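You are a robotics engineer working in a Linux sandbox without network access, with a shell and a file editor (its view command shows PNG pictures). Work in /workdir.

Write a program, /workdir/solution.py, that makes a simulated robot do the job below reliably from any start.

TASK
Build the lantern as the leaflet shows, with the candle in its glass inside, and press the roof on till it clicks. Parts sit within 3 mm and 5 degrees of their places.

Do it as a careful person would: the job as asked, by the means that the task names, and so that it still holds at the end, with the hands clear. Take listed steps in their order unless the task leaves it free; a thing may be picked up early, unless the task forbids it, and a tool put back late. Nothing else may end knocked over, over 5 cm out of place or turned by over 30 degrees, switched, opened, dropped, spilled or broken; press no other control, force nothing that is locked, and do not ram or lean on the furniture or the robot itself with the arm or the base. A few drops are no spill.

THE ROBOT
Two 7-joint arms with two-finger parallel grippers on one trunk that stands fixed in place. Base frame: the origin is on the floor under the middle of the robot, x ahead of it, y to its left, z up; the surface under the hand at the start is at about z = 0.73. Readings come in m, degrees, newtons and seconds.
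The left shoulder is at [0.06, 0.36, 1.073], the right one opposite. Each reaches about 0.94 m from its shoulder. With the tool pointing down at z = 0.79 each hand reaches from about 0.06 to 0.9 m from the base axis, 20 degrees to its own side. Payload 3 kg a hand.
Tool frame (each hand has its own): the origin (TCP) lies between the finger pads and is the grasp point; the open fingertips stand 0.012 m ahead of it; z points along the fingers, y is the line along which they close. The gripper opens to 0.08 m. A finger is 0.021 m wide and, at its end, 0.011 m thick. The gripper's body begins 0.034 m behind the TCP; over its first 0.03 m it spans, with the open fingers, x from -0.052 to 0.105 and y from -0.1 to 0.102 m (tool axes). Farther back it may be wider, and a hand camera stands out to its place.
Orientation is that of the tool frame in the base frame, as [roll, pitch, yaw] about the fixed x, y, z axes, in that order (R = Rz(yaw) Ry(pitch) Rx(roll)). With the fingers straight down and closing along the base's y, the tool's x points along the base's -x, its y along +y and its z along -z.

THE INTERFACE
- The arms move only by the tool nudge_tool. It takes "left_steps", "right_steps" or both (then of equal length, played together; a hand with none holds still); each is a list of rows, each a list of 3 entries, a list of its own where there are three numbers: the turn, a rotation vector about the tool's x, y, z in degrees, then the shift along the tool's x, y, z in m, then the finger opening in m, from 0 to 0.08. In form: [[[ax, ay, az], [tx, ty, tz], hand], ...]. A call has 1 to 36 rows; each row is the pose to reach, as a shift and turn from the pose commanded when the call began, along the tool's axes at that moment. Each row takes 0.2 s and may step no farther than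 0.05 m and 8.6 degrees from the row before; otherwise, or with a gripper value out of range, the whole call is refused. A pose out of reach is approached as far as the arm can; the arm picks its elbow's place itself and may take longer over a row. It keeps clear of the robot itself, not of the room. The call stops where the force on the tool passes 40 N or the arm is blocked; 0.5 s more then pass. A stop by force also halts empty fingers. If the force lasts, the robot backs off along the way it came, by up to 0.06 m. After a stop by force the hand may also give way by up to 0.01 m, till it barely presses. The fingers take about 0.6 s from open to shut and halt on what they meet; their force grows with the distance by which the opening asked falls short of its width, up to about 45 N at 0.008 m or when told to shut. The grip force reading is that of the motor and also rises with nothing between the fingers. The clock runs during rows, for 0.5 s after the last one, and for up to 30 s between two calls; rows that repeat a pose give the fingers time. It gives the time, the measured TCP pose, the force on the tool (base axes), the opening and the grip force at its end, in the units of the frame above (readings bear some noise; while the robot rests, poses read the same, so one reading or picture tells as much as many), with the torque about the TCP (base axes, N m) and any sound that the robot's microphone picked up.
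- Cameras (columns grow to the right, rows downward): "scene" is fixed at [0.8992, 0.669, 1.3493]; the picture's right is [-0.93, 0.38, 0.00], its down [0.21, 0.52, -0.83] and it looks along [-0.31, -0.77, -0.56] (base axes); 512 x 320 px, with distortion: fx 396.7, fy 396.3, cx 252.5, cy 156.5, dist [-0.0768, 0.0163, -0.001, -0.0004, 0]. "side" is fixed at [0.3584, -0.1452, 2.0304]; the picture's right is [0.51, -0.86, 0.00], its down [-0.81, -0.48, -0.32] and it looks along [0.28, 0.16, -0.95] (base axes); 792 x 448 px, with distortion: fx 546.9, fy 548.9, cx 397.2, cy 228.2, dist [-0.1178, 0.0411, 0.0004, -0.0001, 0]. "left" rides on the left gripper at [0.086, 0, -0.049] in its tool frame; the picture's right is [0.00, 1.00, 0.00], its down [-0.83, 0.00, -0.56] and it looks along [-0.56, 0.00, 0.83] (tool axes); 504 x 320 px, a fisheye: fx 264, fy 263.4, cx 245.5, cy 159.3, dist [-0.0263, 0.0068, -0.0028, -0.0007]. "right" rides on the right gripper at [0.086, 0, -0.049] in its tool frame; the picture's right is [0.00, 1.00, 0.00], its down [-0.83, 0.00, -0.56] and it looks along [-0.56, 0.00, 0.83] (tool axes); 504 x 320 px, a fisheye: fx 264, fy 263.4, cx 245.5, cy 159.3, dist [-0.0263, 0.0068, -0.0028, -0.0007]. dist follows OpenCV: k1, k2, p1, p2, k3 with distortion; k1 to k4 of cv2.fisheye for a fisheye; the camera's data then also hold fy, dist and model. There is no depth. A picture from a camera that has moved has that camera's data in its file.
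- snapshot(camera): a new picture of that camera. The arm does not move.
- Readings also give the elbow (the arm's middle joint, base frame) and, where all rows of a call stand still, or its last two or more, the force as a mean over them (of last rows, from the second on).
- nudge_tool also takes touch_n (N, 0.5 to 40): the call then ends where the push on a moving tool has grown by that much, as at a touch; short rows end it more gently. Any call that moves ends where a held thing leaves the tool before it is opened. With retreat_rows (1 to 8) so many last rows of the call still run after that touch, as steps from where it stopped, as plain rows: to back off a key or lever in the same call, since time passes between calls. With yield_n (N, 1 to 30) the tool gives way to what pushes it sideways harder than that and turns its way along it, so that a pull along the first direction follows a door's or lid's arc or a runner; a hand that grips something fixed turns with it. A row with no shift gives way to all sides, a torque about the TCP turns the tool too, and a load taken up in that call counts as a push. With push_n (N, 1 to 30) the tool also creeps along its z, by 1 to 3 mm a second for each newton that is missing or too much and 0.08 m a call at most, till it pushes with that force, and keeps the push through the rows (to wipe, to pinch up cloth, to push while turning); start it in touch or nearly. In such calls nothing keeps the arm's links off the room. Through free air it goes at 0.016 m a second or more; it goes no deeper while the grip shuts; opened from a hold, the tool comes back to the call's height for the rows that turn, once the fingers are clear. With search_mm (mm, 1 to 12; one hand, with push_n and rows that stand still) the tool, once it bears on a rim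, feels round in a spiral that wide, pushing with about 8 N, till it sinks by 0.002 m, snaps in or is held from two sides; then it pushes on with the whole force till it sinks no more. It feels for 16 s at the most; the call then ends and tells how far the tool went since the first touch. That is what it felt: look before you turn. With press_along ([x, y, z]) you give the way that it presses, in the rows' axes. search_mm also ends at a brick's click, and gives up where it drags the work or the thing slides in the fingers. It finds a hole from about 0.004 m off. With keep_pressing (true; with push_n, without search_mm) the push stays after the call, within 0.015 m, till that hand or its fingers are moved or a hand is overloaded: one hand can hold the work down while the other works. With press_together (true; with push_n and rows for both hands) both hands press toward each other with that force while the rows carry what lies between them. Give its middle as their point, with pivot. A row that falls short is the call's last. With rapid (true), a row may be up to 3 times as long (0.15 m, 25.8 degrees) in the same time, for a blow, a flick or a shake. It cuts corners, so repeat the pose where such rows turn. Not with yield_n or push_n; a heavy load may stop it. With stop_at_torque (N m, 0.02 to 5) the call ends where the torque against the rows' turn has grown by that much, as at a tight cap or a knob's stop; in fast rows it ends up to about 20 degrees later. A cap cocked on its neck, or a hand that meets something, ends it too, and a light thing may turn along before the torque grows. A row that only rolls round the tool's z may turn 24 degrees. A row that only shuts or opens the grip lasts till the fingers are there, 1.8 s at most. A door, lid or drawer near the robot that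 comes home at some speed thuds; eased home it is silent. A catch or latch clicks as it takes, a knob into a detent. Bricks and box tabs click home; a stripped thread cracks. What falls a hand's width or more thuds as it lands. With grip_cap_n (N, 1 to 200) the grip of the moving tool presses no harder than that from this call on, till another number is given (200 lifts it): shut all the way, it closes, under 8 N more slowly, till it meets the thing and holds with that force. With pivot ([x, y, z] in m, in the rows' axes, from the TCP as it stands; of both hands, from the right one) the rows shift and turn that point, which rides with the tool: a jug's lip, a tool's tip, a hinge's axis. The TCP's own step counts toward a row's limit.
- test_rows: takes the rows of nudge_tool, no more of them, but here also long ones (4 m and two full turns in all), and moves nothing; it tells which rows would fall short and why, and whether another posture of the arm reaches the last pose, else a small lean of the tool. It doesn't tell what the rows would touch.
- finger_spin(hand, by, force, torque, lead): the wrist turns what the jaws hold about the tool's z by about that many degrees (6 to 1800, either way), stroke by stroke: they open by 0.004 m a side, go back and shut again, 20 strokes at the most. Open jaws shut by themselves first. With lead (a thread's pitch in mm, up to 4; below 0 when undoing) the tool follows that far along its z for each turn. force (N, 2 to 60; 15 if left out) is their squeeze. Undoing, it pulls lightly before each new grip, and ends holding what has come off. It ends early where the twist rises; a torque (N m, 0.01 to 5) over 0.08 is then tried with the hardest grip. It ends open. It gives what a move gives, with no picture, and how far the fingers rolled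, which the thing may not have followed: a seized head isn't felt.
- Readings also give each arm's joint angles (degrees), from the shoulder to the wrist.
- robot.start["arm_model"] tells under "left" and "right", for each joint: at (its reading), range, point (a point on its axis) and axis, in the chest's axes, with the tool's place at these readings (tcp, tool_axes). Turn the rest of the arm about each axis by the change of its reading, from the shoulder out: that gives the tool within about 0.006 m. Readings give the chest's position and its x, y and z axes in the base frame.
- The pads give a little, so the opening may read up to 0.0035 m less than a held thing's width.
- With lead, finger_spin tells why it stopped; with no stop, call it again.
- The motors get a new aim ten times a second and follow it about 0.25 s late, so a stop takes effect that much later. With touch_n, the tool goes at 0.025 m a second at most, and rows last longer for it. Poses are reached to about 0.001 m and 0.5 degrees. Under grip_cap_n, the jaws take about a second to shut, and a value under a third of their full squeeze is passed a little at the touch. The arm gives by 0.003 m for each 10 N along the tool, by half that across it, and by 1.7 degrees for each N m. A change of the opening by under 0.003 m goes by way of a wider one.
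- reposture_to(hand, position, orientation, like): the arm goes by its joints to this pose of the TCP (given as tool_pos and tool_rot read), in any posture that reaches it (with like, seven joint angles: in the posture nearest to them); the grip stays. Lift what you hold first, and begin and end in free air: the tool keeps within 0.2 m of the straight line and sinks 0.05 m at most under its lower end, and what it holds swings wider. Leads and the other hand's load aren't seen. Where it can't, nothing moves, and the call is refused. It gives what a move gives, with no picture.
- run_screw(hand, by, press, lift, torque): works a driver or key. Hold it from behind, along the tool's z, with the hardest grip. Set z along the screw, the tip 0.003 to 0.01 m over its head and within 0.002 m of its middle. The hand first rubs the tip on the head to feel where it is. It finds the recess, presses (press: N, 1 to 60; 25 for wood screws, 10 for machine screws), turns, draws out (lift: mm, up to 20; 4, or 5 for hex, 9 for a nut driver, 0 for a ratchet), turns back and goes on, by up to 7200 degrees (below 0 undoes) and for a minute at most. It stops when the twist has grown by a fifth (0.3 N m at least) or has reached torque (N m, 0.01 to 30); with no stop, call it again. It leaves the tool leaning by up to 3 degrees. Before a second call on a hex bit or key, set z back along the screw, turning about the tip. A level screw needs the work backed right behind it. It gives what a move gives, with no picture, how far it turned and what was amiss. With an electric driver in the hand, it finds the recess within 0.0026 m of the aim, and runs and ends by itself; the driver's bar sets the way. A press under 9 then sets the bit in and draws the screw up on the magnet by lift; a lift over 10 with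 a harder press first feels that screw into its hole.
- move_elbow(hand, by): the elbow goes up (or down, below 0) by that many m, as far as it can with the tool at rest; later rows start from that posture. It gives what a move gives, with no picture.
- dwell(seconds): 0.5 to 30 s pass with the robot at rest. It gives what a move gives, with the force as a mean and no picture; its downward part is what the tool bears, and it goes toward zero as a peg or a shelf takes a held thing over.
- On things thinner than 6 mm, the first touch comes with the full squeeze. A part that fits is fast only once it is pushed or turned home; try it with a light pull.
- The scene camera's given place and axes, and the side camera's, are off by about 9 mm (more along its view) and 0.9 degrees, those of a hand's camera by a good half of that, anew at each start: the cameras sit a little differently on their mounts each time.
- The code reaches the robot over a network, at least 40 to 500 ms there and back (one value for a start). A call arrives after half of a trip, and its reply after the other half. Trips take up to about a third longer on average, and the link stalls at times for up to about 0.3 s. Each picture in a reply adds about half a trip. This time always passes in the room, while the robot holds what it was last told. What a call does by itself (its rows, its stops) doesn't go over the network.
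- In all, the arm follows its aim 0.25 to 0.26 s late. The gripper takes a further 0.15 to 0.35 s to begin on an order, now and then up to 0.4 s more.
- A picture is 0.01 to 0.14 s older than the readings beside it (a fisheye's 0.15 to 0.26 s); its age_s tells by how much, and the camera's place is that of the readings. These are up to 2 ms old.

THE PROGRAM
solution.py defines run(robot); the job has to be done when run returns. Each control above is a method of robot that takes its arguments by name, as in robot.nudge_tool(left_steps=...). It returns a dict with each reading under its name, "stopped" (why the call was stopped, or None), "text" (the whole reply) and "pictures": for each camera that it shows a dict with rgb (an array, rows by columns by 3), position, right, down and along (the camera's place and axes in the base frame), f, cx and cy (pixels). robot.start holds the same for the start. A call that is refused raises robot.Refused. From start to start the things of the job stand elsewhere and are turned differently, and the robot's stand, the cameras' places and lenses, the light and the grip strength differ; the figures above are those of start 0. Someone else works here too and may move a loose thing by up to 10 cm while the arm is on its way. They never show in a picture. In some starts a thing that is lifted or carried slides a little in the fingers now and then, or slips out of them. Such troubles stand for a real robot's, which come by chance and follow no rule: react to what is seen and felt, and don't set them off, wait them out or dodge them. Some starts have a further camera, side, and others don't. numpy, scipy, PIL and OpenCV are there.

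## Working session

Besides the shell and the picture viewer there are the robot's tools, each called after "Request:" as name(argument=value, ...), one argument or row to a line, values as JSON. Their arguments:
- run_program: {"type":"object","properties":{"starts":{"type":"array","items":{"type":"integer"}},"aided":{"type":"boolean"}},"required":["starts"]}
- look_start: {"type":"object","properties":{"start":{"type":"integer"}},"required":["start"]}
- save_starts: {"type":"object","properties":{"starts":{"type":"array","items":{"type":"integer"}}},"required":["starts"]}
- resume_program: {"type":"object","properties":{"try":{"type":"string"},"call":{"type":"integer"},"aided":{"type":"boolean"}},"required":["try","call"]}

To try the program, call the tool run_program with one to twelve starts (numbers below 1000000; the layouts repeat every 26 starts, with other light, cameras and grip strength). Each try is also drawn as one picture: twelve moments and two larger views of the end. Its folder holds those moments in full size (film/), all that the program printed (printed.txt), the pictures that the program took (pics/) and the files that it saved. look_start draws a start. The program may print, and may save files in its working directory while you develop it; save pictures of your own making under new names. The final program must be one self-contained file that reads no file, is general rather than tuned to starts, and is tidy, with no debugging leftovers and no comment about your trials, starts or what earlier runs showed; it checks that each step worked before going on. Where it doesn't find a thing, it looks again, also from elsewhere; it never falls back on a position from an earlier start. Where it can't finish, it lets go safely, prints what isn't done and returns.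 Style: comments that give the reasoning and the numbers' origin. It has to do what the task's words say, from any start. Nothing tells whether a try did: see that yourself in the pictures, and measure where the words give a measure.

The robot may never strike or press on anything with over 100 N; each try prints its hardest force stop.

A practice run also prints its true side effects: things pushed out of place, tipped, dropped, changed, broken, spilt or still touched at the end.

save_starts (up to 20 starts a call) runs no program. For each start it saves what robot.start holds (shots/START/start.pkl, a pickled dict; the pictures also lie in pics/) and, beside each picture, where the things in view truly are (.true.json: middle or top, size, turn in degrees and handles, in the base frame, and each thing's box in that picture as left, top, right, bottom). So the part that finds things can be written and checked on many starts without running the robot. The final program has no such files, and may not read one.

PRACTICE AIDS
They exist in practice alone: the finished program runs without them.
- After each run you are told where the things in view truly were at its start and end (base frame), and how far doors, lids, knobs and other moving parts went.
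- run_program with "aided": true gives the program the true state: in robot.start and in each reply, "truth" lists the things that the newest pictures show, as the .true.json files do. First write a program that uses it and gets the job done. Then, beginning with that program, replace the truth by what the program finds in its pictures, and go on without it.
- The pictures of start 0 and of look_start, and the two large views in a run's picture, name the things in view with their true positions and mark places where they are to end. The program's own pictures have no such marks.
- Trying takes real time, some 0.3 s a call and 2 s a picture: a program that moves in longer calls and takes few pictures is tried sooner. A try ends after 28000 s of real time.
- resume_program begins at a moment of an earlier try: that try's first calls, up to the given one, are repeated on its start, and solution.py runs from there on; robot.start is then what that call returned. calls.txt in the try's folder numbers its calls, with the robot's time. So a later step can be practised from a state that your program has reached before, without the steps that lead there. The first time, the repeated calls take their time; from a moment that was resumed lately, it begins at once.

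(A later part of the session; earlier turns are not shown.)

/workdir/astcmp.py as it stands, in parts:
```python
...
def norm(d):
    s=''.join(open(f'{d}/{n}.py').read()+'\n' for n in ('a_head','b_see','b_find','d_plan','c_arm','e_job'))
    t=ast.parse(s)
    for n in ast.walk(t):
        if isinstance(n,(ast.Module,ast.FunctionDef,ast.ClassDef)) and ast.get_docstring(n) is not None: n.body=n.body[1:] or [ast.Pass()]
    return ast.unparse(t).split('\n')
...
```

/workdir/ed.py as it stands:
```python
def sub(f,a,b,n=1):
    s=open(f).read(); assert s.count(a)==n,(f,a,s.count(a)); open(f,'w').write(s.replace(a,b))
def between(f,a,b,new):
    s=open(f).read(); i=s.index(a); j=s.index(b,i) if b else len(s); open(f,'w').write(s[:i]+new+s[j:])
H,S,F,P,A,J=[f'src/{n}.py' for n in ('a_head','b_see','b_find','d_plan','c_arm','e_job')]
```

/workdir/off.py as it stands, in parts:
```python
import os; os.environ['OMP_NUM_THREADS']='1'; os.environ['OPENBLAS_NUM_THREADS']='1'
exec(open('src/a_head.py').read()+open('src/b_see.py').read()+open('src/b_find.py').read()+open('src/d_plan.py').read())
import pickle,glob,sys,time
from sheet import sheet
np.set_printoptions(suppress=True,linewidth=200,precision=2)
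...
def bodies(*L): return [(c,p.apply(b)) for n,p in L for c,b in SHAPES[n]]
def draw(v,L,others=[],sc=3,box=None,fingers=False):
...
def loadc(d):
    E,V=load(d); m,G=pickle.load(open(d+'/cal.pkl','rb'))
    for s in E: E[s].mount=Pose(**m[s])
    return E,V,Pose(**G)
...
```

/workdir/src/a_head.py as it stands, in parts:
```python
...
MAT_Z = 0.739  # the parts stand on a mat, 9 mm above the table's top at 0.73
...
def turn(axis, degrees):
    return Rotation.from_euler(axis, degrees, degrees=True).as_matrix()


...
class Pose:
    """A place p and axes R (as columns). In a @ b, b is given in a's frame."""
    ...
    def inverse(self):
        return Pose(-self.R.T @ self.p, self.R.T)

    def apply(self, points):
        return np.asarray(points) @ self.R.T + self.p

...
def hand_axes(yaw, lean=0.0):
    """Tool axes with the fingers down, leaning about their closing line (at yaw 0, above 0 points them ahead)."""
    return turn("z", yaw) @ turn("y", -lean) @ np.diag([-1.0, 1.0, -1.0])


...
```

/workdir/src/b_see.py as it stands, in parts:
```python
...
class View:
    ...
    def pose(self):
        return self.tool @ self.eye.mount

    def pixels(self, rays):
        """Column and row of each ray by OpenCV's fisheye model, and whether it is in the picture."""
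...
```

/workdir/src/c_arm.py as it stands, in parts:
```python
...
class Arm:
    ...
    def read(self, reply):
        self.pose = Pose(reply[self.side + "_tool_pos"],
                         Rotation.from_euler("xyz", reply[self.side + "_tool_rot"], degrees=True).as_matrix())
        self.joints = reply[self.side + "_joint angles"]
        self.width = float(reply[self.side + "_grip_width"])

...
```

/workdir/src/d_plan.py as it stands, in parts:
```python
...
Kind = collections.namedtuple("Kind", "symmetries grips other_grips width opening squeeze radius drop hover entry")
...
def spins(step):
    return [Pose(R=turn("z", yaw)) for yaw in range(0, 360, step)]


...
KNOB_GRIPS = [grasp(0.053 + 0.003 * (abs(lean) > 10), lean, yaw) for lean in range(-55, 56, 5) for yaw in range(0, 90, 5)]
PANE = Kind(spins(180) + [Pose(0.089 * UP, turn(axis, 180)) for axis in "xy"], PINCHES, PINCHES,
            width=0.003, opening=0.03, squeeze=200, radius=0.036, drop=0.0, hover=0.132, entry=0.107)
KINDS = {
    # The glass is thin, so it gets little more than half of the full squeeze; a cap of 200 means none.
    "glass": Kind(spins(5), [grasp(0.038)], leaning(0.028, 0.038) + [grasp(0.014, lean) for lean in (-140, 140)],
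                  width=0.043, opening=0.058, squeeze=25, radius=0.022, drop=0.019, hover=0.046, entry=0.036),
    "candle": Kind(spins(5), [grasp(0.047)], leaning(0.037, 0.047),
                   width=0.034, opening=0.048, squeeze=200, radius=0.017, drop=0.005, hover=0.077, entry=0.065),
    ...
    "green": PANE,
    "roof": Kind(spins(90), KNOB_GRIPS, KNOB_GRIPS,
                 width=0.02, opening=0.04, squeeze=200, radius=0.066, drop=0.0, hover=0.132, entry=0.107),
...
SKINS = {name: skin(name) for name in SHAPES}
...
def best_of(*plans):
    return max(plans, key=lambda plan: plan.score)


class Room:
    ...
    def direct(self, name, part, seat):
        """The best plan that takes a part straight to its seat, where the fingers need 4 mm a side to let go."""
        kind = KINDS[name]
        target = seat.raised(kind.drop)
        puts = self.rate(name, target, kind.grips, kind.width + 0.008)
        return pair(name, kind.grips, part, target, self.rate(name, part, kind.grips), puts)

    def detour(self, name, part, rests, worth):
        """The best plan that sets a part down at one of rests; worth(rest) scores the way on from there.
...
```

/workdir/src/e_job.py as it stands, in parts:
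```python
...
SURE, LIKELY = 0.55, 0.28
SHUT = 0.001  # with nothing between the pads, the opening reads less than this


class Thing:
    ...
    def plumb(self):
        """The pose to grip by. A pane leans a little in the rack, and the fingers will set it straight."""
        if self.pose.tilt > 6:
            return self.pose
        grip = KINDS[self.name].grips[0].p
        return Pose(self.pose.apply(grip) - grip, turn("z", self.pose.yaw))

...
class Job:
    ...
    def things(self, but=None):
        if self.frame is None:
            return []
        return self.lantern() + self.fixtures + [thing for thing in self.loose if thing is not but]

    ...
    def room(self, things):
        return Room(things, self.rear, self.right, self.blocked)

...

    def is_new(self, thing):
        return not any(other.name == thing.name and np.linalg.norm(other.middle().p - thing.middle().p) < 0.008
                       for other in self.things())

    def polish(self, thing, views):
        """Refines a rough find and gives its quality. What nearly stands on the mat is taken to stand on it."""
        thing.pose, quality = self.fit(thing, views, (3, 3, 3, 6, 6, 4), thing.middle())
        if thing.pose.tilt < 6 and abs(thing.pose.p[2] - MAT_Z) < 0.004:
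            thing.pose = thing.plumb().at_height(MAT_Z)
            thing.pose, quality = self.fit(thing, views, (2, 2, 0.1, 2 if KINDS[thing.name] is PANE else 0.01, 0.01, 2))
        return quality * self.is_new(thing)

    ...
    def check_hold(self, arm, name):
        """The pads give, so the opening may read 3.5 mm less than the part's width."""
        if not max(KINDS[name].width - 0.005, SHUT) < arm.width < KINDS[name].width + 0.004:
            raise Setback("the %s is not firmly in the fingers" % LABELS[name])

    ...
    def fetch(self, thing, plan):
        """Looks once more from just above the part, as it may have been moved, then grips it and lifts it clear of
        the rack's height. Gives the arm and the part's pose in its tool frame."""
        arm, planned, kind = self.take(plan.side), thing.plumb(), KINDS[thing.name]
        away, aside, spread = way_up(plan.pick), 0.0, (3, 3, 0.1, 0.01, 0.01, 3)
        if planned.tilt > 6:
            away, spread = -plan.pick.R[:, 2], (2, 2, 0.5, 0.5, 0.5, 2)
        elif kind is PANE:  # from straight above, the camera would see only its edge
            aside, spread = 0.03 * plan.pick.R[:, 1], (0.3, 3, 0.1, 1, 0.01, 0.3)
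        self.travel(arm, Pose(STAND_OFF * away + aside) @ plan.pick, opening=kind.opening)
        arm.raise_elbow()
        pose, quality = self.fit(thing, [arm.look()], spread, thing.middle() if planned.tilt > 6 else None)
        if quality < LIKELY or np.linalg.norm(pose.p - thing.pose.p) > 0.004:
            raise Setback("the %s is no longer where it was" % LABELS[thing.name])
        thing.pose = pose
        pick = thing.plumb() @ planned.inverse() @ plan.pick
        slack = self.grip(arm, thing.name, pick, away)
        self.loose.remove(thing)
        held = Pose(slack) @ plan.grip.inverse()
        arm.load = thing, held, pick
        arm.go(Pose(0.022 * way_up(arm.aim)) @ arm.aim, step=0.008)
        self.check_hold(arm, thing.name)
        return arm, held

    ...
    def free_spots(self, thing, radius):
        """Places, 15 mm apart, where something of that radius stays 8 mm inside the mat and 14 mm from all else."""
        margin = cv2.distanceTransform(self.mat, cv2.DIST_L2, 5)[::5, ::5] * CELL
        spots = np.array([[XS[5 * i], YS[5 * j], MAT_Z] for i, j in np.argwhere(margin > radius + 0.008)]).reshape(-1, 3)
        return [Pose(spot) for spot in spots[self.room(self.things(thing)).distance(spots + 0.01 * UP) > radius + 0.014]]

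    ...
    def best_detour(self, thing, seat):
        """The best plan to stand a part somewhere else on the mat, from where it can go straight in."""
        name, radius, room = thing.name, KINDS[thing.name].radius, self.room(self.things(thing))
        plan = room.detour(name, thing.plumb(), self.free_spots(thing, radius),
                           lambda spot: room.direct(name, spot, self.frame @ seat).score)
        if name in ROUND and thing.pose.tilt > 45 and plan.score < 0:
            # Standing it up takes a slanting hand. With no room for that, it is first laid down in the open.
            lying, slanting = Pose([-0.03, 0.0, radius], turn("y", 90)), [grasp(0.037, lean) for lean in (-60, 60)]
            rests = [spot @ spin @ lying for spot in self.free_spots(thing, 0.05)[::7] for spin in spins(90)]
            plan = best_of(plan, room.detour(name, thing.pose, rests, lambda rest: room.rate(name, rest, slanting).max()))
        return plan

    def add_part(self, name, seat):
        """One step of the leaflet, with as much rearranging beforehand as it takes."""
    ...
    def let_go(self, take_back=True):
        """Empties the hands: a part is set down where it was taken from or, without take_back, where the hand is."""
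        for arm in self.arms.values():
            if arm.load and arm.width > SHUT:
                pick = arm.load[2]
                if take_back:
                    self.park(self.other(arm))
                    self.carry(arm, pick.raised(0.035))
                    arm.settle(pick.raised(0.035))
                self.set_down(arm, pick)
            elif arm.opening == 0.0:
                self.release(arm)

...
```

Request:
run_program(
  starts=[56,57,64,65,66,67,72,77,60,71,70,73],
  aided=true,
)

```text
start 56: the program ran to its end; ended at 585 s after 402 calls; force stops 0; side effects: none; picture: runs/033_start56/film.png
truly, at the start (base frame, m): amber votive glass middle [0.721, -0.271, 0.759], turned -109.0 degrees; striped votive candle middle [0.647, -0.31, 0.77], turned -146.0 degrees; lantern pane middle [0.765, 0.217, 0.783], turned 0.0 degrees; lantern pane middle [0.765, 0.117, 0.783], turned 0.0 degrees; lantern pane middle [0.765, 0.167, 0.783], turned 0.0 degrees; lantern pane middle [0.765, 0.067, 0.783], turned 0.0 degrees; lantern roof middle [0.854, -0.294, 0.77], turned 149.0 degrees; lantern frame middle [0.73, -0.07, 0.79], turned -90.0 degrees; lantern board middle [0.785, -0.07, 0.743], turned -90.0 degrees
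truly, at the end (base frame, m): amber votive glass middle [0.73, -0.07, 0.771], turned -109.0 degrees; lantern pane middle [0.77, -0.07, 0.795], turned -90.0 degrees; lantern pane middle [0.731, -0.109, 0.795], turned 0.0 degrees; lantern pane middle [0.691, -0.07, 0.795], turned -90.0 degrees; lantern pane middle [0.73, -0.031, 0.795], turned 0.0 degrees; lantern roof middle [0.73, -0.07, 0.865], turned -180.0 degrees; lantern frame middle [0.73, -0.07, 0.79], turned -90.0 degrees
The lantern is built and its roof has clicked on.
t 584.5 cpu 54

start 57: the program ran to its end; ended at 728 s after 482 calls; force stops 0; side effects: none; picture: runs/033_start57/film.png
truly, at the start (base frame, m): amber votive glass middle [0.637, -0.32, 0.759], turned 177.0 degrees; striped votive candle middle [0.845, -0.25, 0.77], turned -1.0 degrees; lantern pane middle [0.715, 0.267, 0.783], turned 0.0 degrees; lantern pane middle [0.715, 0.167, 0.783], turned 0.0 degrees; lantern pane middle [0.715, 0.217, 0.783], turned 0.0 degrees; lantern pane middle [0.715, 0.117, 0.783], turned 0.0 degrees; lantern roof middle [0.823, 0.003, 0.77], turned 96.0 degrees; lantern frame middle [0.68, -0.02, 0.79], turned -90.0 degrees; lantern board middle [0.735, -0.02, 0.743], turned -90.0 degrees
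truly, at the end (base frame, m): amber votive glass middle [0.68, -0.019, 0.771], turned 178.0 degrees; lantern pane middle [0.719, -0.02, 0.795], turned -90.0 degrees; lantern pane middle [0.68, -0.059, 0.795], turned 0.0 degrees; lantern pane middle [0.641, -0.019, 0.795], turned -90.0 degrees; lantern pane middle [0.681, 0.019, 0.795], turned 0.0 degrees; lantern roof middle [0.68, -0.02, 0.865], turned 0.0 degrees; lantern frame middle [0.68, -0.02, 0.79], turned -90.0 degrees
  @ 121 Looking again: the candle is no longer where it was
  > 147 set_aside candle[842.3,-161.7,739.0]y0.3t0.0 right s10.2 pick y5 l10 put y-0 [820.0,-155.0,739.0]y0.0t0.0
  unwind 482 right [ -3.  -4.   0. 157.   0.  27.   4.] [  1.  -3.  -2. 156.  -1.  26.  -1.] [ 460. -370.  880.]
The lantern is built and its roof has clicked on.
t 724.4 cpu 74

start 64: the program ran to its end; ended at 558 s after 416 calls; force stops 0; side effects: none; picture: runs/033_start64/film.png
truly, at the start (base frame, m): amber votive glass middle [0.695, -0.131, 0.759], turned 139.0 degrees; striped votive candle middle [0.801, -0.089, 0.77], turned -134.0 degrees; lantern pane middle [0.715, 0.267, 0.783], turned 0.0 degrees; lantern pane middle [0.715, 0.167, 0.783], turned 0.0 degrees; lantern pane middle [0.715, 0.217, 0.783], turned 0.0 degrees; lantern pane middle [0.715, 0.117, 0.783], turned 0.0 degrees; lantern roof middle [0.803, -0.266, 0.77], turned -110.0 degrees; lantern frame middle [0.68, -0.02, 0.79], turned -90.0 degrees; lantern board middle [0.735, -0.02, 0.743], turned -90.0 degrees
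truly, at the end (base frame, m): amber votive glass middle [0.68, -0.02, 0.771], turned 42.0 degrees; striped votive candle middle [0.68, -0.02, 0.787], turned -145.0 degrees; lantern pane middle [0.719, -0.02, 0.795], turned -90.0 degrees; lantern pane middle [0.68, -0.06, 0.795], turned 0.0 degrees; lantern pane middle [0.641, -0.02, 0.795], turned -90.0 degrees; lantern pane middle [0.681, 0.019, 0.795], turned 0.0 degrees; lantern roof middle [0.68, -0.02, 0.865], turned -90.0 degrees; lantern frame middle [0.68, -0.02, 0.79], turned -90.0 degrees
  unwind 175 right [ -2.  -3.   0. 156.   0.  27.   2.] [  6.  -3.  -8. 156.  -1.  27.  -1.] [ 460. -370.  880.]
The lantern is built and its roof has clicked on.
t 558.3 cpu 56

start 65: the program ran to its end; ended at 600 s after 427 calls; force stops 0; side effects: none; picture: runs/033_start65/film.png
truly, at the start (base frame, m): amber votive glass middle [0.634, -0.218, 0.759], turned 18.0 degrees; striped votive candle middle [0.592, -0.028, 0.77], turned -121.0 degrees; lantern pane middle [0.715, 0.317, 0.783], turned 0.0 degrees; lantern pane middle [0.715, 0.217, 0.783], turned 0.0 degrees; lantern pane middle [0.715, 0.267, 0.783], turned 0.0 degrees; lantern pane middle [0.715, 0.167, 0.783], turned 0.0 degrees; lantern roof middle [0.778, -0.254, 0.77], turned -91.0 degrees; lantern frame middle [0.68, 0.03, 0.79], turned -90.0 degrees; lantern board middle [0.735, 0.03, 0.743], turned -90.0 degrees
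truly, at the end (base frame, m): amber votive glass middle [0.681, 0.03, 0.771], turned 17.0 degrees; striped votive candle middle [0.68, 0.03, 0.787], turned 35.0 degrees; lantern pane middle [0.719, 0.029, 0.795], turned -90.0 degrees; lantern pane middle [0.68, -0.009, 0.795], turned 0.0 degrees; lantern pane middle [0.641, 0.03, 0.795], turned -90.0 degrees; lantern pane middle [0.679, 0.069, 0.795], turned 0.0 degrees; lantern roof middle [0.68, 0.03, 0.865], turned -90.0 degrees; lantern frame middle [0.68, 0.03, 0.79], turned -90.0 degrees; lantern board middle [0.735, 0.03, 0.743], turned -90.0 degrees
  unwind 374 left [ -2.  -3.   0. 156.   0.  27.   1.] [  9.  -3. -11. 156.  -1.  27.  -0.] [460. 370. 880.]
The lantern is built and its roof has clicked on.
t 599.8 cpu 57

start 66: the program ran to its end; ended at 1242 s after 740 calls; force stops 0; side effects: none; picture: runs/033_start66/film.png
truly, at the start (base frame, m): amber votive glass middle [0.613, -0.382, 0.759], turned 53.0 degrees; striped votive candle middle [0.841, -0.229, 0.77], turned 109.0 degrees; lantern pane middle [0.715, 0.217, 0.783], turned 0.0 degrees; lantern pane middle [0.715, 0.117, 0.783], turned 0.0 degrees; lantern pane middle [0.715, 0.167, 0.783], turned 0.0 degrees; lantern pane middle [0.715, 0.067, 0.783], turned 0.0 degrees; lantern roof middle [0.802, -0.344, 0.77], turned -147.0 degrees; lantern frame middle [0.68, -0.07, 0.79], turned -90.0 degrees; lantern board middle [0.735, -0.07, 0.743], turned -90.0 degrees
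truly, at the end (base frame, m): amber votive glass middle [0.679, -0.07, 0.771], turned 48.0 degrees; striped votive candle middle [0.679, -0.069, 0.787], turned 109.0 degrees; lantern pane middle [0.641, -0.07, 0.795], turned -90.0 degrees; lantern pane middle [0.68, -0.108, 0.795], turned 0.0 degrees; lantern pane middle [0.719, -0.07, 0.795], turned -90.0 degrees; lantern pane middle [0.68, -0.03, 0.795], turned 0.0 degrees; lantern roof middle [0.73, -0.178, 0.764], turned -176.0 degrees; lantern frame middle [0.68, -0.07, 0.79], turned -90.0 degrees; lantern board middle [0.735, -0.07, 0.743], turned -90.0 degrees
  @ 261 Looking again: the green pane is no longer where it was
  ! 396 stopped in row 23 (right hand): the held thing left the tool; the commanded pose is now the measured one
  @ 396 Looking again: the part has slipped from the right hand
  > 444 slide_frame 
  @ 444 Looking again: no hand can get at the roof
  unwind 464 left [ -2.  -3.   0. 156.   0.  27.   2.] [  4.  -3.  -5. 156.  -1.  26.  -1.] [460. 370. 880.]
  @ 485 Looking again: the roof is no longer where it was
  > 533 slide_frame 
  @ 533 Looking again: no hand can get at the roof
  > 583 slide_frame 
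  @ 583 Looking again: no hand can get at the roof
  > 633 slide_frame 
  @ 633 Looking again: no hand can get at the roof
  > 683 slide_frame 
  @ 683 Looking again: no hand can get at the roof
  unwind 703 left [ -2.  -3.   0. 156.   0.  27.   0.] [  9.  -3. -11. 156.  -1.  27.  -1.] [460. 370. 880.]
  > 735 slide_frame 
  @ 735 Looking again: no hand can get at the roof
Not in place: roof
t 1241.9 cpu 551

start 67: the program ran to its end; ended at 554 s after 386 calls; force stops 0; side effects: none; picture: runs/033_start67/film.png
truly, at the start (base frame, m): amber votive glass middle [0.681, -0.246, 0.759], turned -45.0 degrees; striped votive candle middle [0.649, -0.358, 0.77], turned -43.0 degrees; lantern pane middle [0.715, 0.217, 0.783], turned 0.0 degrees; lantern pane middle [0.715, 0.117, 0.783], turned 0.0 degrees; lantern pane middle [0.715, 0.167, 0.783], turned 0.0 degrees; lantern pane middle [0.715, 0.067, 0.783], turned 0.0 degrees; lantern roof middle [0.839, -0.311, 0.77], turned -92.0 degrees; lantern frame middle [0.68, -0.07, 0.79], turned -90.0 degrees
truly, at the end (base frame, m): amber votive glass middle [0.681, -0.071, 0.771], turned -48.0 degrees; striped votive candle middle [0.68, -0.07, 0.787], turned -43.0 degrees; lantern pane middle [0.641, -0.071, 0.795], turned -90.0 degrees; lantern pane middle [0.68, -0.109, 0.795], turned 0.0 degrees; lantern pane middle [0.719, -0.069, 0.795], turned -90.0 degrees; lantern pane middle [0.68, -0.03, 0.795], turned 0.0 degrees; lantern roof middle [0.68, -0.07, 0.865], turned -90.0 degrees; lantern frame middle [0.68, -0.07, 0.79], turned -90.0 degrees
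The lantern is built and its roof has clicked on.
t 553.6 cpu 58

start 72: the program ran to its end; ended at 712 s after 410 calls; force stops 0; side effects: none; picture: runs/033_start72/film.png
truly, at the start (base frame, m): amber votive glass middle [0.588, -0.148, 0.759], turned -21.0 degrees; striped votive candle middle [0.656, -0.285, 0.77], turned -152.0 degrees; lantern pane middle [0.715, 0.267, 0.783], turned 0.0 degrees; lantern pane middle [0.715, 0.167, 0.783], turned 0.0 degrees; lantern pane middle [0.715, 0.217, 0.783], turned 0.0 degrees; lantern pane middle [0.715, 0.117, 0.783], turned 0.0 degrees; lantern roof middle [0.773, -0.249, 0.77], turned 2.0 degrees; lantern frame middle [0.68, -0.02, 0.79], turned -90.0 degrees
truly, at the end (base frame, m): lantern pane middle [0.719, -0.02, 0.795], turned -90.0 degrees; lantern pane middle [0.681, -0.06, 0.795], turned 0.0 degrees; lantern pane middle [0.641, -0.02, 0.795], turned -90.0 degrees; lantern pane middle [0.68, 0.019, 0.795], turned 0.0 degrees; lantern roof middle [0.68, -0.02, 0.865], turned 0.0 degrees; lantern frame middle [0.68, -0.02, 0.79], turned -90.0 degrees
The lantern is built and its roof has clicked on.
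t 712.0 cpu 56

start 77: the program ran to its end; ended at 674 s after 426 calls; force stops 0; side effects: none; picture: runs/033_start77/film.png
truly, at the start (base frame, m): amber votive glass middle [0.592, -0.256, 0.759], turned 135.0 degrees; striped votive candle middle [0.773, -0.25, 0.77], turned -179.0 degrees; lantern pane middle [0.715, 0.317, 0.783], turned 0.0 degrees; lantern pane middle [0.715, 0.217, 0.783], turned 0.0 degrees; lantern pane middle [0.715, 0.267, 0.783], turned 0.0 degrees; lantern pane middle [0.715, 0.167, 0.783], turned 0.0 degrees; lantern roof middle [0.823, -0.073, 0.77], turned 150.0 degrees; lantern frame middle [0.68, 0.03, 0.79], turned -90.0 degrees; lantern board middle [0.735, 0.03, 0.743], turned -90.0 degrees
truly, at the end (base frame, m): striped votive candle middle [0.678, 0.029, 0.787], turned -179.0 degrees; lantern pane middle [0.719, 0.029, 0.795], turned -90.0 degrees; lantern pane middle [0.68, -0.009, 0.795], turned 0.0 degrees; lantern pane middle [0.64, 0.03, 0.795], turned -90.0 degrees; lantern pane middle [0.681, 0.068, 0.795], turned 0.0 degrees; lantern roof middle [0.68, 0.03, 0.865], turned -180.0 degrees; lantern frame middle [0.68, 0.03, 0.79], turned -90.0 degrees; lantern board middle [0.735, 0.03, 0.743], turned -90.0 degrees
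The lantern is built and its roof has clicked on.
t 674.0 cpu 55

start 60: the program ran to its end; ended at 729 s after 461 calls; force stops 0; side effects: none; picture: runs/033_start60/film.png
truly, at the start (base frame, m): amber votive glass middle [0.682, -0.337, 0.759], turned -70.0 degrees; striped votive candle middle [0.865, -0.047, 0.77], turned -113.0 degrees; lantern pane middle [0.715, 0.267, 0.783], turned 0.0 degrees; lantern pane middle [0.715, 0.167, 0.783], turned 0.0 degrees; lantern pane middle [0.715, 0.217, 0.783], turned 0.0 degrees; lantern pane middle [0.715, 0.117, 0.783], turned 0.0 degrees; lantern roof middle [0.839, -0.204, 0.77], turned -89.0 degrees; lantern frame middle [0.68, -0.02, 0.79], turned -90.0 degrees
truly, at the end (base frame, m): amber votive glass middle [0.68, -0.02, 0.771], turned -72.0 degrees; striped votive candle middle [0.68, -0.02, 0.787], turned -44.0 degrees; lantern pane middle [0.718, -0.02, 0.795], turned -90.0 degrees; lantern pane middle [0.681, -0.06, 0.795], turned 0.0 degrees; lantern pane middle [0.64, -0.021, 0.795], turned -90.0 degrees; lantern pane middle [0.681, 0.019, 0.795], turned 0.0 degrees; lantern roof middle [0.68, -0.02, 0.865], turned -90.0 degrees; lantern frame middle [0.68, -0.02, 0.79], turned -90.0 degrees
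  > 119 set_aside candle[865.3,-47.0,739.0]y1.4t0.0 right s6.9 pick y21 l30 put y90 [790.0,-95.0,739.0]y0.0t0.0
  unwind 178 right [ -2.  -3.   0. 156.   0.  27.  -0.] [  5.  -3.  -7. 156.  -1.  27.  -1.] [ 460. -370.  880.]
  @ 243 Looking again: the red pane is not firmly in the fingers
The lantern is built and its roof has clicked on.
t 728.8 cpu 81

start 71: the program ran to its end; ended at 636 s after 461 calls; force stops 0; side effects: none; picture: runs/033_start71/film.png
truly, at the start (base frame, m): amber votive glass middle [0.617, -0.025, 0.756], turned -78.0 degrees; striped votive candle middle [0.638, -0.135, 0.77], turned -144.0 degrees; lantern pane middle [0.765, 0.217, 0.783], turned 0.0 degrees; lantern pane middle [0.765, 0.117, 0.783], turned 0.0 degrees; lantern pane middle [0.765, 0.167, 0.783], turned 0.0 degrees; lantern pane middle [0.765, 0.067, 0.783], turned 0.0 degrees; lantern roof middle [0.879, -0.087, 0.77], turned -77.0 degrees; lantern frame middle [0.73, -0.07, 0.79], turned -90.0 degrees; lantern board middle [0.785, -0.07, 0.743], turned -90.0 degrees
truly, at the end (base frame, m): amber votive glass middle [0.732, -0.069, 0.771], turned -79.0 degrees; striped votive candle middle [0.733, -0.069, 0.787], turned 30.0 degrees; lantern pane middle [0.77, -0.07, 0.795], turned -91.0 degrees; lantern pane middle [0.732, -0.031, 0.795], turned -1.0 degrees; lantern pane middle [0.693, -0.068, 0.795], turned -91.0 degrees; lantern pane middle [0.73, -0.109, 0.795], turned -1.0 degrees; lantern roof middle [0.731, -0.069, 0.865], turned -91.0 degrees; lantern frame middle [0.731, -0.069, 0.79], turned -91.0 degrees
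  unwind 194 right [ -2.  -3.   0. 156.   0.  27.   1.] [ 11.  -3. -12. 156.  -1.  27.  -0.] [ 460. -370.  880.]
The lantern is built and its roof has clicked on.
t 636.1 cpu 61

start 70: the program ran to its end; ended at 634 s after 458 calls; force stops 0; side effects: none; picture: runs/033_start70/film.png
truly, at the start (base frame, m): amber votive glass middle [0.709, 0.182, 0.759], turned 110.0 degrees; striped votive candle middle [0.76, -0.058, 0.77], turned -116.0 degrees; lantern pane middle [0.815, 0.367, 0.783], turned 0.0 degrees; lantern pane middle [0.815, 0.267, 0.783], turned 0.0 degrees; lantern pane middle [0.815, 0.317, 0.783], turned 0.0 degrees; lantern pane middle [0.815, 0.217, 0.783], turned 0.0 degrees; lantern roof middle [0.857, -0.051, 0.77], turned 79.0 degrees; lantern frame middle [0.78, 0.08, 0.79], turned -90.0 degrees
truly, at the end (base frame, m): amber votive glass middle [0.779, 0.08, 0.771], turned 118.0 degrees; striped votive candle middle [0.78, 0.08, 0.787], turned -171.0 degrees; lantern pane middle [0.819, 0.08, 0.795], turned -90.0 degrees; lantern pane middle [0.78, 0.04, 0.795], turned 0.0 degrees; lantern pane middle [0.74, 0.08, 0.795], turned -90.0 degrees; lantern pane middle [0.78, 0.118, 0.795], turned 0.0 degrees; lantern roof middle [0.78, 0.08, 0.865], turned 90.0 degrees; door middle [0.1, -0.572, 0.999], turned to 0.0 degrees (shut 0.0, open 100.0); lantern frame middle [0.78, 0.08, 0.79], turned -90.0 degrees
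truly, parts that move: door turns from 0 (shut) to 100 (open) degrees: 0 at the start, 0 to 0 on the way, 0 at the end
  > 64 set_aside glass[708.9,182.0,739.0]y1.6t0.0 left s9.9 pick y-18 l15 put y-0 [715.0,250.0,739.0]y0.0t0.0
  > 134 set_aside candle[760.0,-58.0,739.0]y0.8t0.0 right s11.1 pick y56 l0 put y35 [715.0,-50.0,739.0]y0.0t0.0
  unwind 458 right [ -2.  -2.   0. 156.   0.  26.   0.] [ 10.  -3. -12. 156.  -2.  27.  -0.] [ 461. -370.  880.]
The lantern is built and its roof has clicked on.
t 631.3 cpu 75

start 73: the program ran to its end; ended at 660 s after 430 calls; force stops 0; side effects: none; picture: runs/033_start73/film.png
truly, at the start (base frame, m): amber votive glass middle [0.728, -0.067, 0.759], turned -117.0 degrees; striped votive candle middle [0.725, -0.162, 0.77], turned 18.0 degrees; lantern pane middle [0.765, 0.317, 0.783], turned 0.0 degrees; lantern pane middle [0.765, 0.217, 0.783], turned 0.0 degrees; lantern pane middle [0.765, 0.267, 0.783], turned 0.0 degrees; lantern pane middle [0.765, 0.167, 0.783], turned 0.0 degrees; lantern roof middle [0.826, -0.232, 0.77], turned -74.0 degrees; lantern frame middle [0.73, 0.03, 0.79], turned -90.0 degrees
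truly, at the end (base frame, m): amber votive glass middle [0.731, 0.029, 0.771], turned 154.0 degrees; striped votive candle middle [0.731, 0.03, 0.787], turned 18.0 degrees; lantern pane middle [0.769, 0.029, 0.795], turned -90.0 degrees; lantern pane middle [0.729, -0.01, 0.795], turned 0.0 degrees; lantern pane middle [0.691, 0.03, 0.795], turned -90.0 degrees; lantern pane middle [0.731, 0.068, 0.795], turned 0.0 degrees; lantern roof middle [0.73, 0.03, 0.865], turned -90.0 degrees; lantern frame middle [0.73, 0.03, 0.79], turned -90.0 degrees
  unwind 16 left [ -1.  -3.   0. 157.   0.  27.  -3.] [-10.  -3.   9. 156.   1.  27.  -2.] [460. 370. 880.]
  > 73 set_aside glass[727.7,-67.1,738.9]y2.6t0.0 right s4.5 pick y93 l5 put y95 [730.0,-80.0,739.0]y0.0t0.0
  unwind 194 right [ -2.  -3.   0. 156.   0.  26.   1.] [ -0.  -3.  -1. 156.   0.  27.  -2.] [ 460. -370.  880.]
The lantern is built and its roof has clicked on.
t 660.3 cpu 100
```

View /workdir/runs/033_start66/film.png

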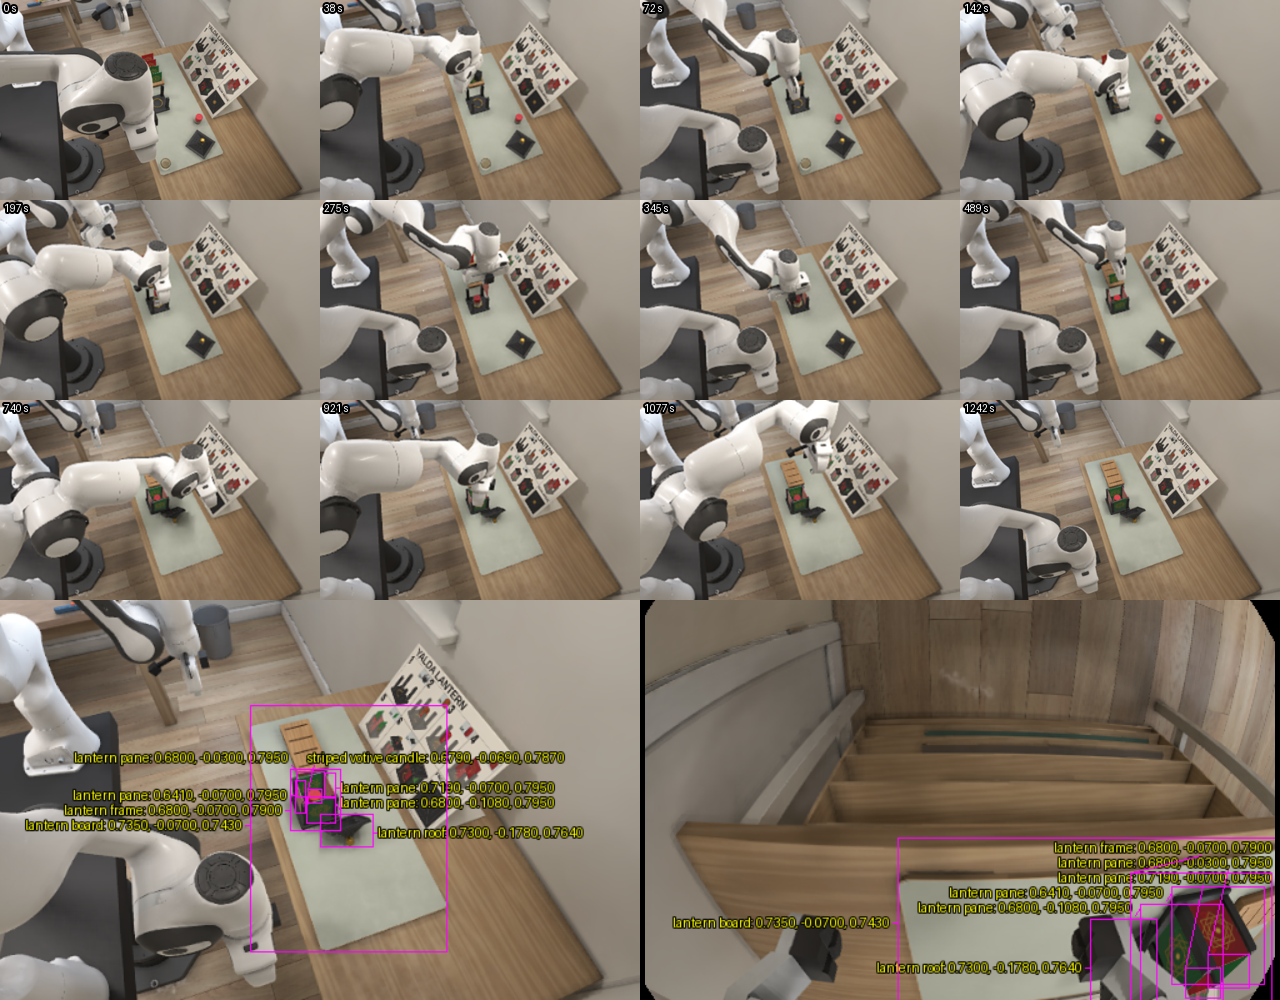

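```bash
cd /workdir; F='s/ J \[.*\] E \[[-0-9, ]+\]//; s/; the commanded pose is now the measured one//; s/ F \[[^]]*\]//'; grep -n -B4 -A4 "left the tool" runs/033_start66/trace.txt | sed -E "$F" | cut -c1-200; grep -n -B3 "SETBACK" runs/033_start66/trace.txt | sed -E "$F" | cut -c1-200 | head -24; grep "fit roof 12" runs/033_start66/trace.txt | cut -c1-180 | head -8; echo; grep -n -B9 -A9 "SETBACK" runs/033_start60/trace.txt | sed -E "$F" | cut -c1-200
```

```text
507-      392 r 560.9 [ 801.9 -344.   790.9] w 0.0402 0.1  
508-      393 r 561.9 [ 801.9 -344.1  792. ] w 0.0402 0.1  
509-      394 r 563.9 [ 801.8 -344.1  792. ] w 0.0203 43.2  
510-      395 r 565.1 [ 801.8 -344.6  814.1] w 0.0203 43.2  roof[802,-344,792]y-147t0
511:      396 r 570.6 [676.6 -70.8 926.6] w 0.0 33.5 ['stopped in row 23 (right hand): the held thing left the tool'] roof[730,-178,764]y-176t130
512-SETBACK the part has slipped from the right hand
513-== let_go 570.6
514-== release 570.6 
515-      397 r 572.8 [676.6 -70.9 926.6] w 0.0119 0.1  
333-      260 l 369.4 [715.2 145.7 869.3] w 0.0301 0.0  
334-    shot 36 left 
335-   fit green 1 (0.3, 3, 0.1, 1, 0.01, 0.3) [714.9,116.0,739.0]y1.8t0.7 -> [714.9,117.1,739.0]y1.7t0.7 q0.27 err [-0.2  0.7  0.5] 0.1s
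336:SETBACK the green pane is no longer where it was
--
509-      394 r 563.9 [ 801.8 -344.1  792. ] w 0.0203 43.2  
510-      395 r 565.1 [ 801.8 -344.6  814.1] w 0.0203 43.2  roof[802,-344,792]y-147t0
511-      396 r 570.6 [676.6 -70.8 926.6] w 0.0 33.5 ['stopped in row 23 (right hand): the held thing left the tool'] roof[730,-178,764]y-176t130
512:SETBACK the part has slipped from the right hand
--
629-   fit roof 12 (3, 3, 3, 6, 6, 4) [728.1,-154.1,784.9]y93.4t130.2 -> [728.3,-154.4,784.8]y93.4t130.2 q0.71 err [-0.3  0.   0.7] 1.3s
630-== add_part 662.4 roof 
631-== slide_frame 662.4 
632:SETBACK no hand can get at the roof
--
737-      484 r 753.3 [ 882.  -203.8  858.2] w 0.0401 0.0  
738-    shot 77 right 
739-   fit roof 1 (2, 2, 0.5, 0.5, 0.5, 2) [959.2,-178.1,795.1]y-173.1t56.8 -> [956.8,-170.6,795.0]y-170.5t56.8 q0.32 err [202.4  -1.6  47.9] 0.2s
740:SETBACK the roof is no longer where it was
--
853-   fit roof 12 (3, 3, 3, 6, 6, 4) [728.1,-154.4,784.9]y93.3t130.2 -> [728.1,-154.3,785.0]y93.2t130.2 q0.71 err [-0.5  0.   1. ] 1.8s
854-== add_part 843.3 roof 
855-== slide_frame 843.3 
856:SETBACK no hand can get at the roof
   fit roof 12 (3, 3, 3, 6, 6, 4) [728.1,-154.1,784.9]y-176.6t130.2 -> [728.3,-154.4,784.8]y-176.6t130.2 q0.71 err [-0.3  0.   0.7] 1.2s
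   fit roof 12 (3, 3, 3, 6, 6, 4) [728.1,-154.1,784.9]y93.4t130.2 -> [728.3,-154.4,784.8]y93.4t130.2 q0.71 err [-0.3  0.   0.7] 1.4s
   fit roof 12 (3, 3, 3, 6, 6, 4) [728.1,-154.1,784.9]y93.4t130.2 -> [728.3,-154.4,784.8]y93.4t130.2 q0.71 err [-0.3  0.   0.7] 1.3s
   fit roof 12 (3, 3, 3, 6, 6, 4) [728.1,-154.4,784.8]y-86.6t130.2 -> [728.1,-154.3,785.0]y-86.8t130.2 q0.71 err [-0.5  0.   1. ] 1.7s
   fit roof 12 (3, 3, 3, 6, 6, 4) [728.1,-154.4,784.9]y-176.7t130.2 -> [728.1,-154.3,785.0]y-176.8t130.2 q0.71 err [-0.5  0.   1. ] 1.8s
   fit roof 12 (3, 3, 3, 6, 6, 4) [728.1,-154.4,784.9]y93.3t130.2 -> [728.1,-154.3,785.0]y93.2t130.2 q0.71 err [-0.5  0.   1. ] 1.8s
   fit roof 12 (3, 3, 3, 6, 6, 4) [728.1,-154.0,784.7]y-176.5t130.1 -> [728.3,-154.3,784.8]y-176.6t130.2 q0.70 err [-0.2  0.   0.8] 1.5s
   fit roof 12 (3, 3, 3, 6, 6, 4) [728.1,-154.1,784.7]y3.5t130.1 -> [728.3,-154.4,784.8]y3.4t130.2 q0.70 err [-0.2  0.   0.8] 1.6s

301-      235 l 384.1 [714.7 217.7 843.9] w 0.0304 0.1  
302-      236 l 386.1 [715.1 217.2 818.4] w 0.0304 0.1  
303-      237 l 387.2 [715.1 217.2 818.4] w 0.0304 0.1  
304-      238 l 388.4 [714.9 218.3 817.4] w 0.0304 0.1  
305-      239 l 389.4 [715.  217.1 818.6] w 0.0304 0.0  
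306-      240 l 390.6 [714.8 218.2 817.5] w 0.0304 0.2  
307-      241 l 391.7 [714.9 217.4 817.5] w 0.0304 0.1  
308-      242 l 393.6 [714.7 217.2 817.5] w 0.0028 20.9  pane[715,216,784]y0t1
309-      243 l 394.9 [715.2 217.8 839.9] w 0.0002 14.4  pane[716,217,783]y0t3
310:SETBACK the red pane is not firmly in the fingers
311-== let_go 394.9
312-== release 394.9 
313-      244 l 397.2 [715.2 217.7 839.9] w 0.0119 0.1  
314-      245 l 398.7 [715.4 218.3 890.8] w 0.0119 0.0  
315-== survey 398.7 1
316-      246 l 402.1 [ 615.   430.  1014.9] w 0.0797 0.1  
317-      247 l 403.4 [ 615.1  429.8 1015. ] w 0.0797 0.1  
318-    shot 33 left 
319-      249 l 406.1 [ 734.3  300.2 1014.6] w 0.0797 0.0  
```

```bash
cd /workdir && for n in green red glass candle roof; do echo -n "$n fetch q: "; grep -h "fit $n 1 " runs/03[0-3]*/trace.txt | grep -o " q[0-9.]*" | tr -d ' q' | sort -n | head -14 | tr '\n' ' '; echo; echo -n "   2-view q: "; grep -h "fit $n 2 (0.5\|fit $n 2 (1.5, 1.5" runs/03[0-3]*/trace.txt | grep -o " q[0-9.]*" | tr -d ' q' | sort -n | head -14 | tr '\n' ' '; echo; done; sed -n 600,629p runs/033_start66/trace.txt | grep shot; cat > t19.py <<'EOF'
exec(open('off.py').read())
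E,V,G=loadc('runs/033_start66')
p=np.array([.729,-.165,.775]); ims=[]
for v in V[55:]:
    u,w,s=v.pixels(p-v.pose.p)
    if s and np.linalg.norm(p-v.pose.p)<.26 and len(ims)<4:
        im=cv2.copyMakeBorder(v.lens['rgb'][:,:,::-1],90,90,90,90,0)[int(w):int(w)+180,int(u):int(u)+180]
        ims.append(cv2.resize((255*(im/255.)**.6).astype(np.uint8),(440,440),interpolation=cv2.INTER_CUBIC))
g=Pose([.7149,.1171,.739],turn('z',1.7)); im=draw(V[36],[('green',g)],bodies(('green',Pose([.715,.067,.739])),('frame',G)),sc=3,fingers=True)
cv2.imwrite('v/a.png',np.vstack([np.hstack(ims[:3]),np.hstack([ims[3],cv2.resize(im,(880,440))])]))
EOF
python t19.py
```

```text
green fetch q: 0.27 0.28 0.29 0.39 0.39 0.41 0.42 0.48 0.50 0.50 0.51 0.53 0.53 0.55 
   2-view q: 0.51 0.53 0.55 0.55 0.55 0.56 0.56 0.56 0.56 0.56 0.58 0.58 0.58 0.58 
red fetch q: 0.49 0.54 0.58 0.58 0.60 0.60 0.60 0.60 0.62 0.63 0.63 0.64 0.64 0.64 
   2-view q: 0.45 0.45 0.52 0.53 0.53 0.56 0.57 0.58 0.61 0.61 0.62 0.62 0.63 0.63 
glass fetch q: 0.44 0.45 0.47 0.47 0.49 0.50 0.51 0.53 0.53 0.54 0.55 0.55 0.56 0.59 
   2-view q: 0.35 0.37 0.39 0.40 0.40 0.40 0.40 0.40 0.41 0.41 0.42 0.42 0.42 0.42 
candle fetch q: 0.01 0.01 0.69 0.70 0.73 0.74 0.74 0.74 0.78 0.81 0.85 0.85 0.85 0.86 
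   2-view q: 0.54 0.57 0.58 0.58 0.58 0.59 0.60 0.60 0.61 0.61 0.61 0.61 0.61 0.61 
roof fetch q: 0.03 0.32 0.72 0.75 0.79 0.81 0.81 0.81 0.84 0.84 0.85 0.85 0.85 0.86 
   2-view q: 0.47 0.47 0.50 0.50 0.51 0.59 0.74 0.76 0.78 0.78 0.79 0.79 0.81 0.81 
    shot 64 right 
    shot 65 right 
    shot 66 right 
    shot 67 right 
```

View /workdir/v/a.png

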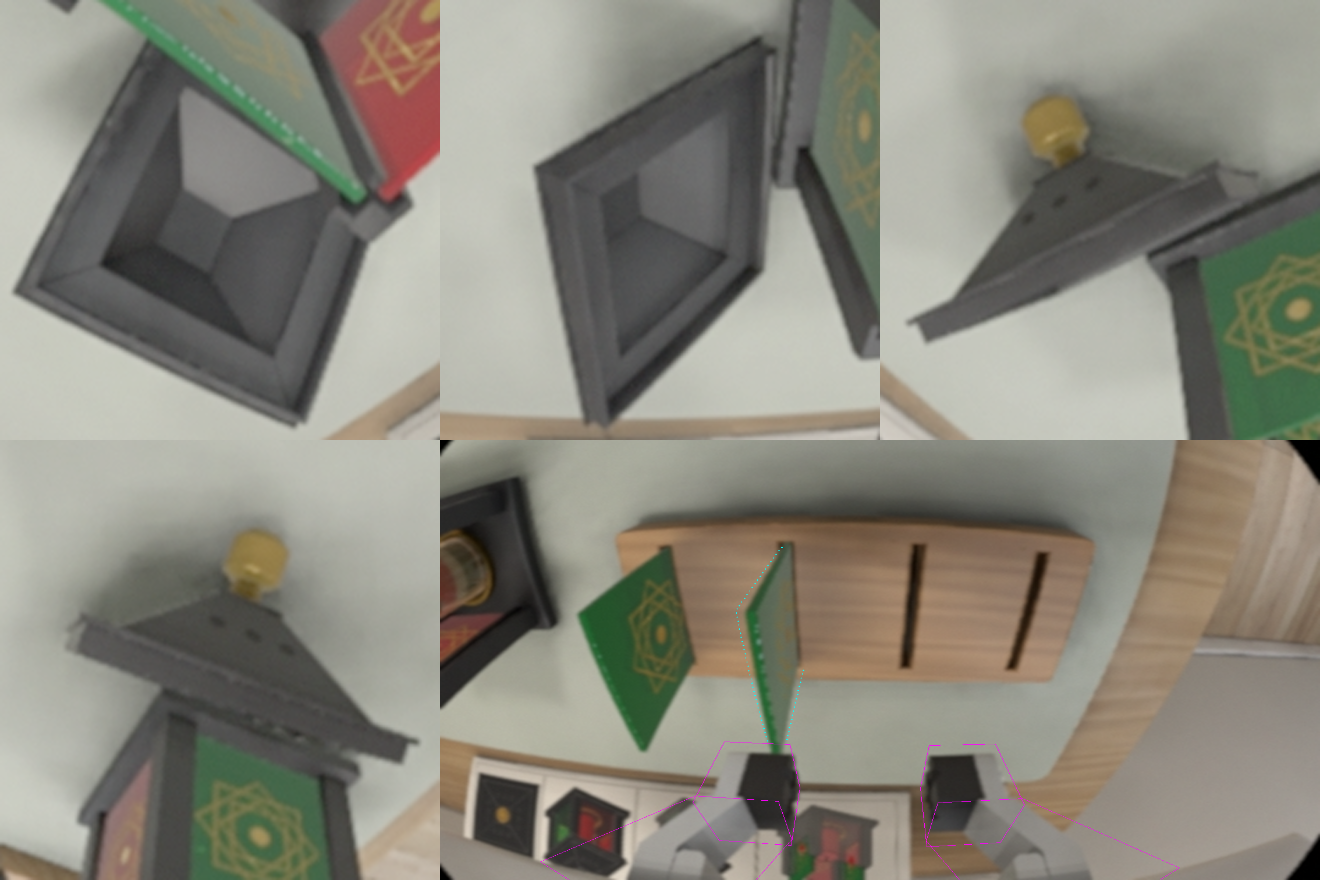

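```bash
cd /workdir && cp -r src old/src_033 && cat src/z_tip.py && python - <<'EOF'
from ed import *
sub(P,'''PANE = Kind(''','''# A roof that lies upside down is pinched by its raised edge, 10 mm deep, with one pad flat on the eave's 15 degree slope.
EAVE_GRIPS = [Pose([0.053, 0.0, 0.004], turn("y", 105) @ hand_axes(yaw)) for yaw in (-90, 90)]
PANE = Kind(''')
sub(P,'''Kind(spins(90), KNOB_GRIPS, KNOB_GRIPS,''','''Kind(spins(90), KNOB_GRIPS, KNOB_GRIPS + EAVE_GRIPS,''')
sub(J,'''        """The pads give, so the opening may read 3.5 mm less than the part's width."""
        if not max(KINDS[name].width - 0.005, SHUT) < arm.width < KINDS[name].width + 0.004:
''','''        """The pads give, and the roof's edge is half as thick as its knob; but a reading under a third of the width
        means that the part is gone, or hangs by no more than a wick."""
        if not KINDS[name].width / 3 < arm.width < KINDS[name].width + 0.004:
''')
sub(J,'''SHUT = 0.001  # with nothing between the pads, the opening reads less than this
''','')
sub(J,"if arm.load and arm.width > SHUT:","if arm.load and arm.width > 0.001:  # with nothing between the pads, the opening reads less")
sub(J,'''        return plan

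    def add_part''','''        if name == "roof" and thing.pose.tilt > 45 and plan.score < 0:
            # No hand turns far enough to set it down flat. So it is stood on one edge at 50 degrees, where its middle
            # is well over on the underside's side of that edge, and it tips onto its underside as the fingers open.
            hinge = Pose([-0.05, 0.0, 0.0], turn("y", -50)) @ Pose([0.05, 0.0, 0.0])
            rests = [spot @ spin @ hinge for spot in self.free_spots(thing, radius)[::7] for spin in spins(45)]
            plan = best_of(plan, room.detour(name, thing.pose, rests, lambda rest: onward(rest @ hinge.inverse())))
        return plan

    def add_part''')
sub(J,'''        plan = room.detour(name, thing.plumb(), self.free_spots(thing, radius),
                           lambda spot: room.direct(name, spot, self.frame @ seat).score)
''','''
        def onward(spot):
            return room.direct(name, spot, self.frame @ seat).score

        plan = room.detour(name, thing.plumb(), self.free_spots(thing, radius), onward)
''')
sub(J,'''        if quality < LIKELY or np.linalg.norm(pose.p - thing.pose.p) > 0.004:
''','''        # Seen at a glancing angle a glossy face loses its colour, so here even less of the outline will do.
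        if quality < LIKELY / 2 or np.linalg.norm(pose.p - thing.pose.p) > 0.004:
''')
between(J,"    def is_new(self, thing):","    def polish(",'''    def is_plausible(self, thing):
        """Whether a fit can be a part that is still missing: not on the leaflet, in the table, or found already."""
        middle = thing.middle().p
        return (middle[0] < self.rear + 0.02 and thing.pose.apply(SKINS[thing.name])[:, 2].min() > MAT_Z - 0.012
                and all(other.name != thing.name or np.linalg.norm(other.middle().p - middle) > 0.008
                        for other in self.things()))

''')
sub(J,"self.is_new(thing)","self.is_plausible(thing)",2)
EOF
python - <<'EOF'
exec(open('/workdir/off.py').read().replace("open('src/","open('/workdir/src/").replace('from sheet import sheet',''))
for g in EAVE_GRIPS: print(g.p, g.R.T.round(2).tolist())
EOF
```

```text
_carry2 = Job.carry
def _c2(self, arm, goal):
    name, held = arm.load[0].name, arm.load[1]
    if name in _TIP:
        _TIP.remove(name); rng = np.random.default_rng(int(arm.robot.start['pictures']['scene']['rgb'].sum()) + len(_TIP) + _SEED)
        room = self.room(self.things()); sp = hand_spheres(0.07); P = arm.aim.p
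        for _ in range(3000):
            q = Pose([P[0] + rng.uniform(-.05, .05), P[1] + rng.uniform(-.05, .05), MAT_Z + _H[name]], hand_axes(rng.uniform(-180, 180), -_LEAN[name]))
            c = q.apply(sp[:, :3]); pts = (q @ held).apply(SKINS[name]); ij = np.rint((pts.mean(0)[:2] - [XS[0], YS[0]]) / CELL).astype(int)
            if min(reach_margin(arm.side, q.p + h * UP, q.R) for h in (0, .12)) > 0.02 and (np.minimum(room.distance(c), c[:, 2] - MAT_Z) - sp[:, 3]).min() > 0.006 and room.distance(pts).min() > 0.015 and self.mat[ij[0] - 10, ij[1]]: break
        else: return _carry2(self, arm, goal)
        _carry2(self, arm, q)
        arm.go(opening=0.07, rest=3); arm.load = None
        arm.go(arm.aim.raised(0.08))
        raise Setback('tipped')
    return _carry2(self, arm, goal)
Job.carry = _c2
_H, _LEAN = dict(glass=0.05, candle=0.05, roof=0.1), dict(glass=72, candle=55, roof=70)
class _Stop(BaseException): pass
_add3 = Job.add_part
def _a3(self, name, seat):
    if len(self.built) == _UPTO: print('enough'); raise _Stop
    return _add3(self, name, seat)
Job.add_part = _a3
_run3 = run
def run(robot):
    try: _run3(robot)
    except _Stop: pass
[0.05 0.   0.  ] [[0.0, 1.0, 0.0], [-0.26, 0.0, -0.97], [-0.97, 0.0, 0.26]]
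[0.05 0.   0.  ] [[0.0, -1.0, 0.0], [0.26, 0.0, 0.97], [-0.97, 0.0, 0.26]]
```

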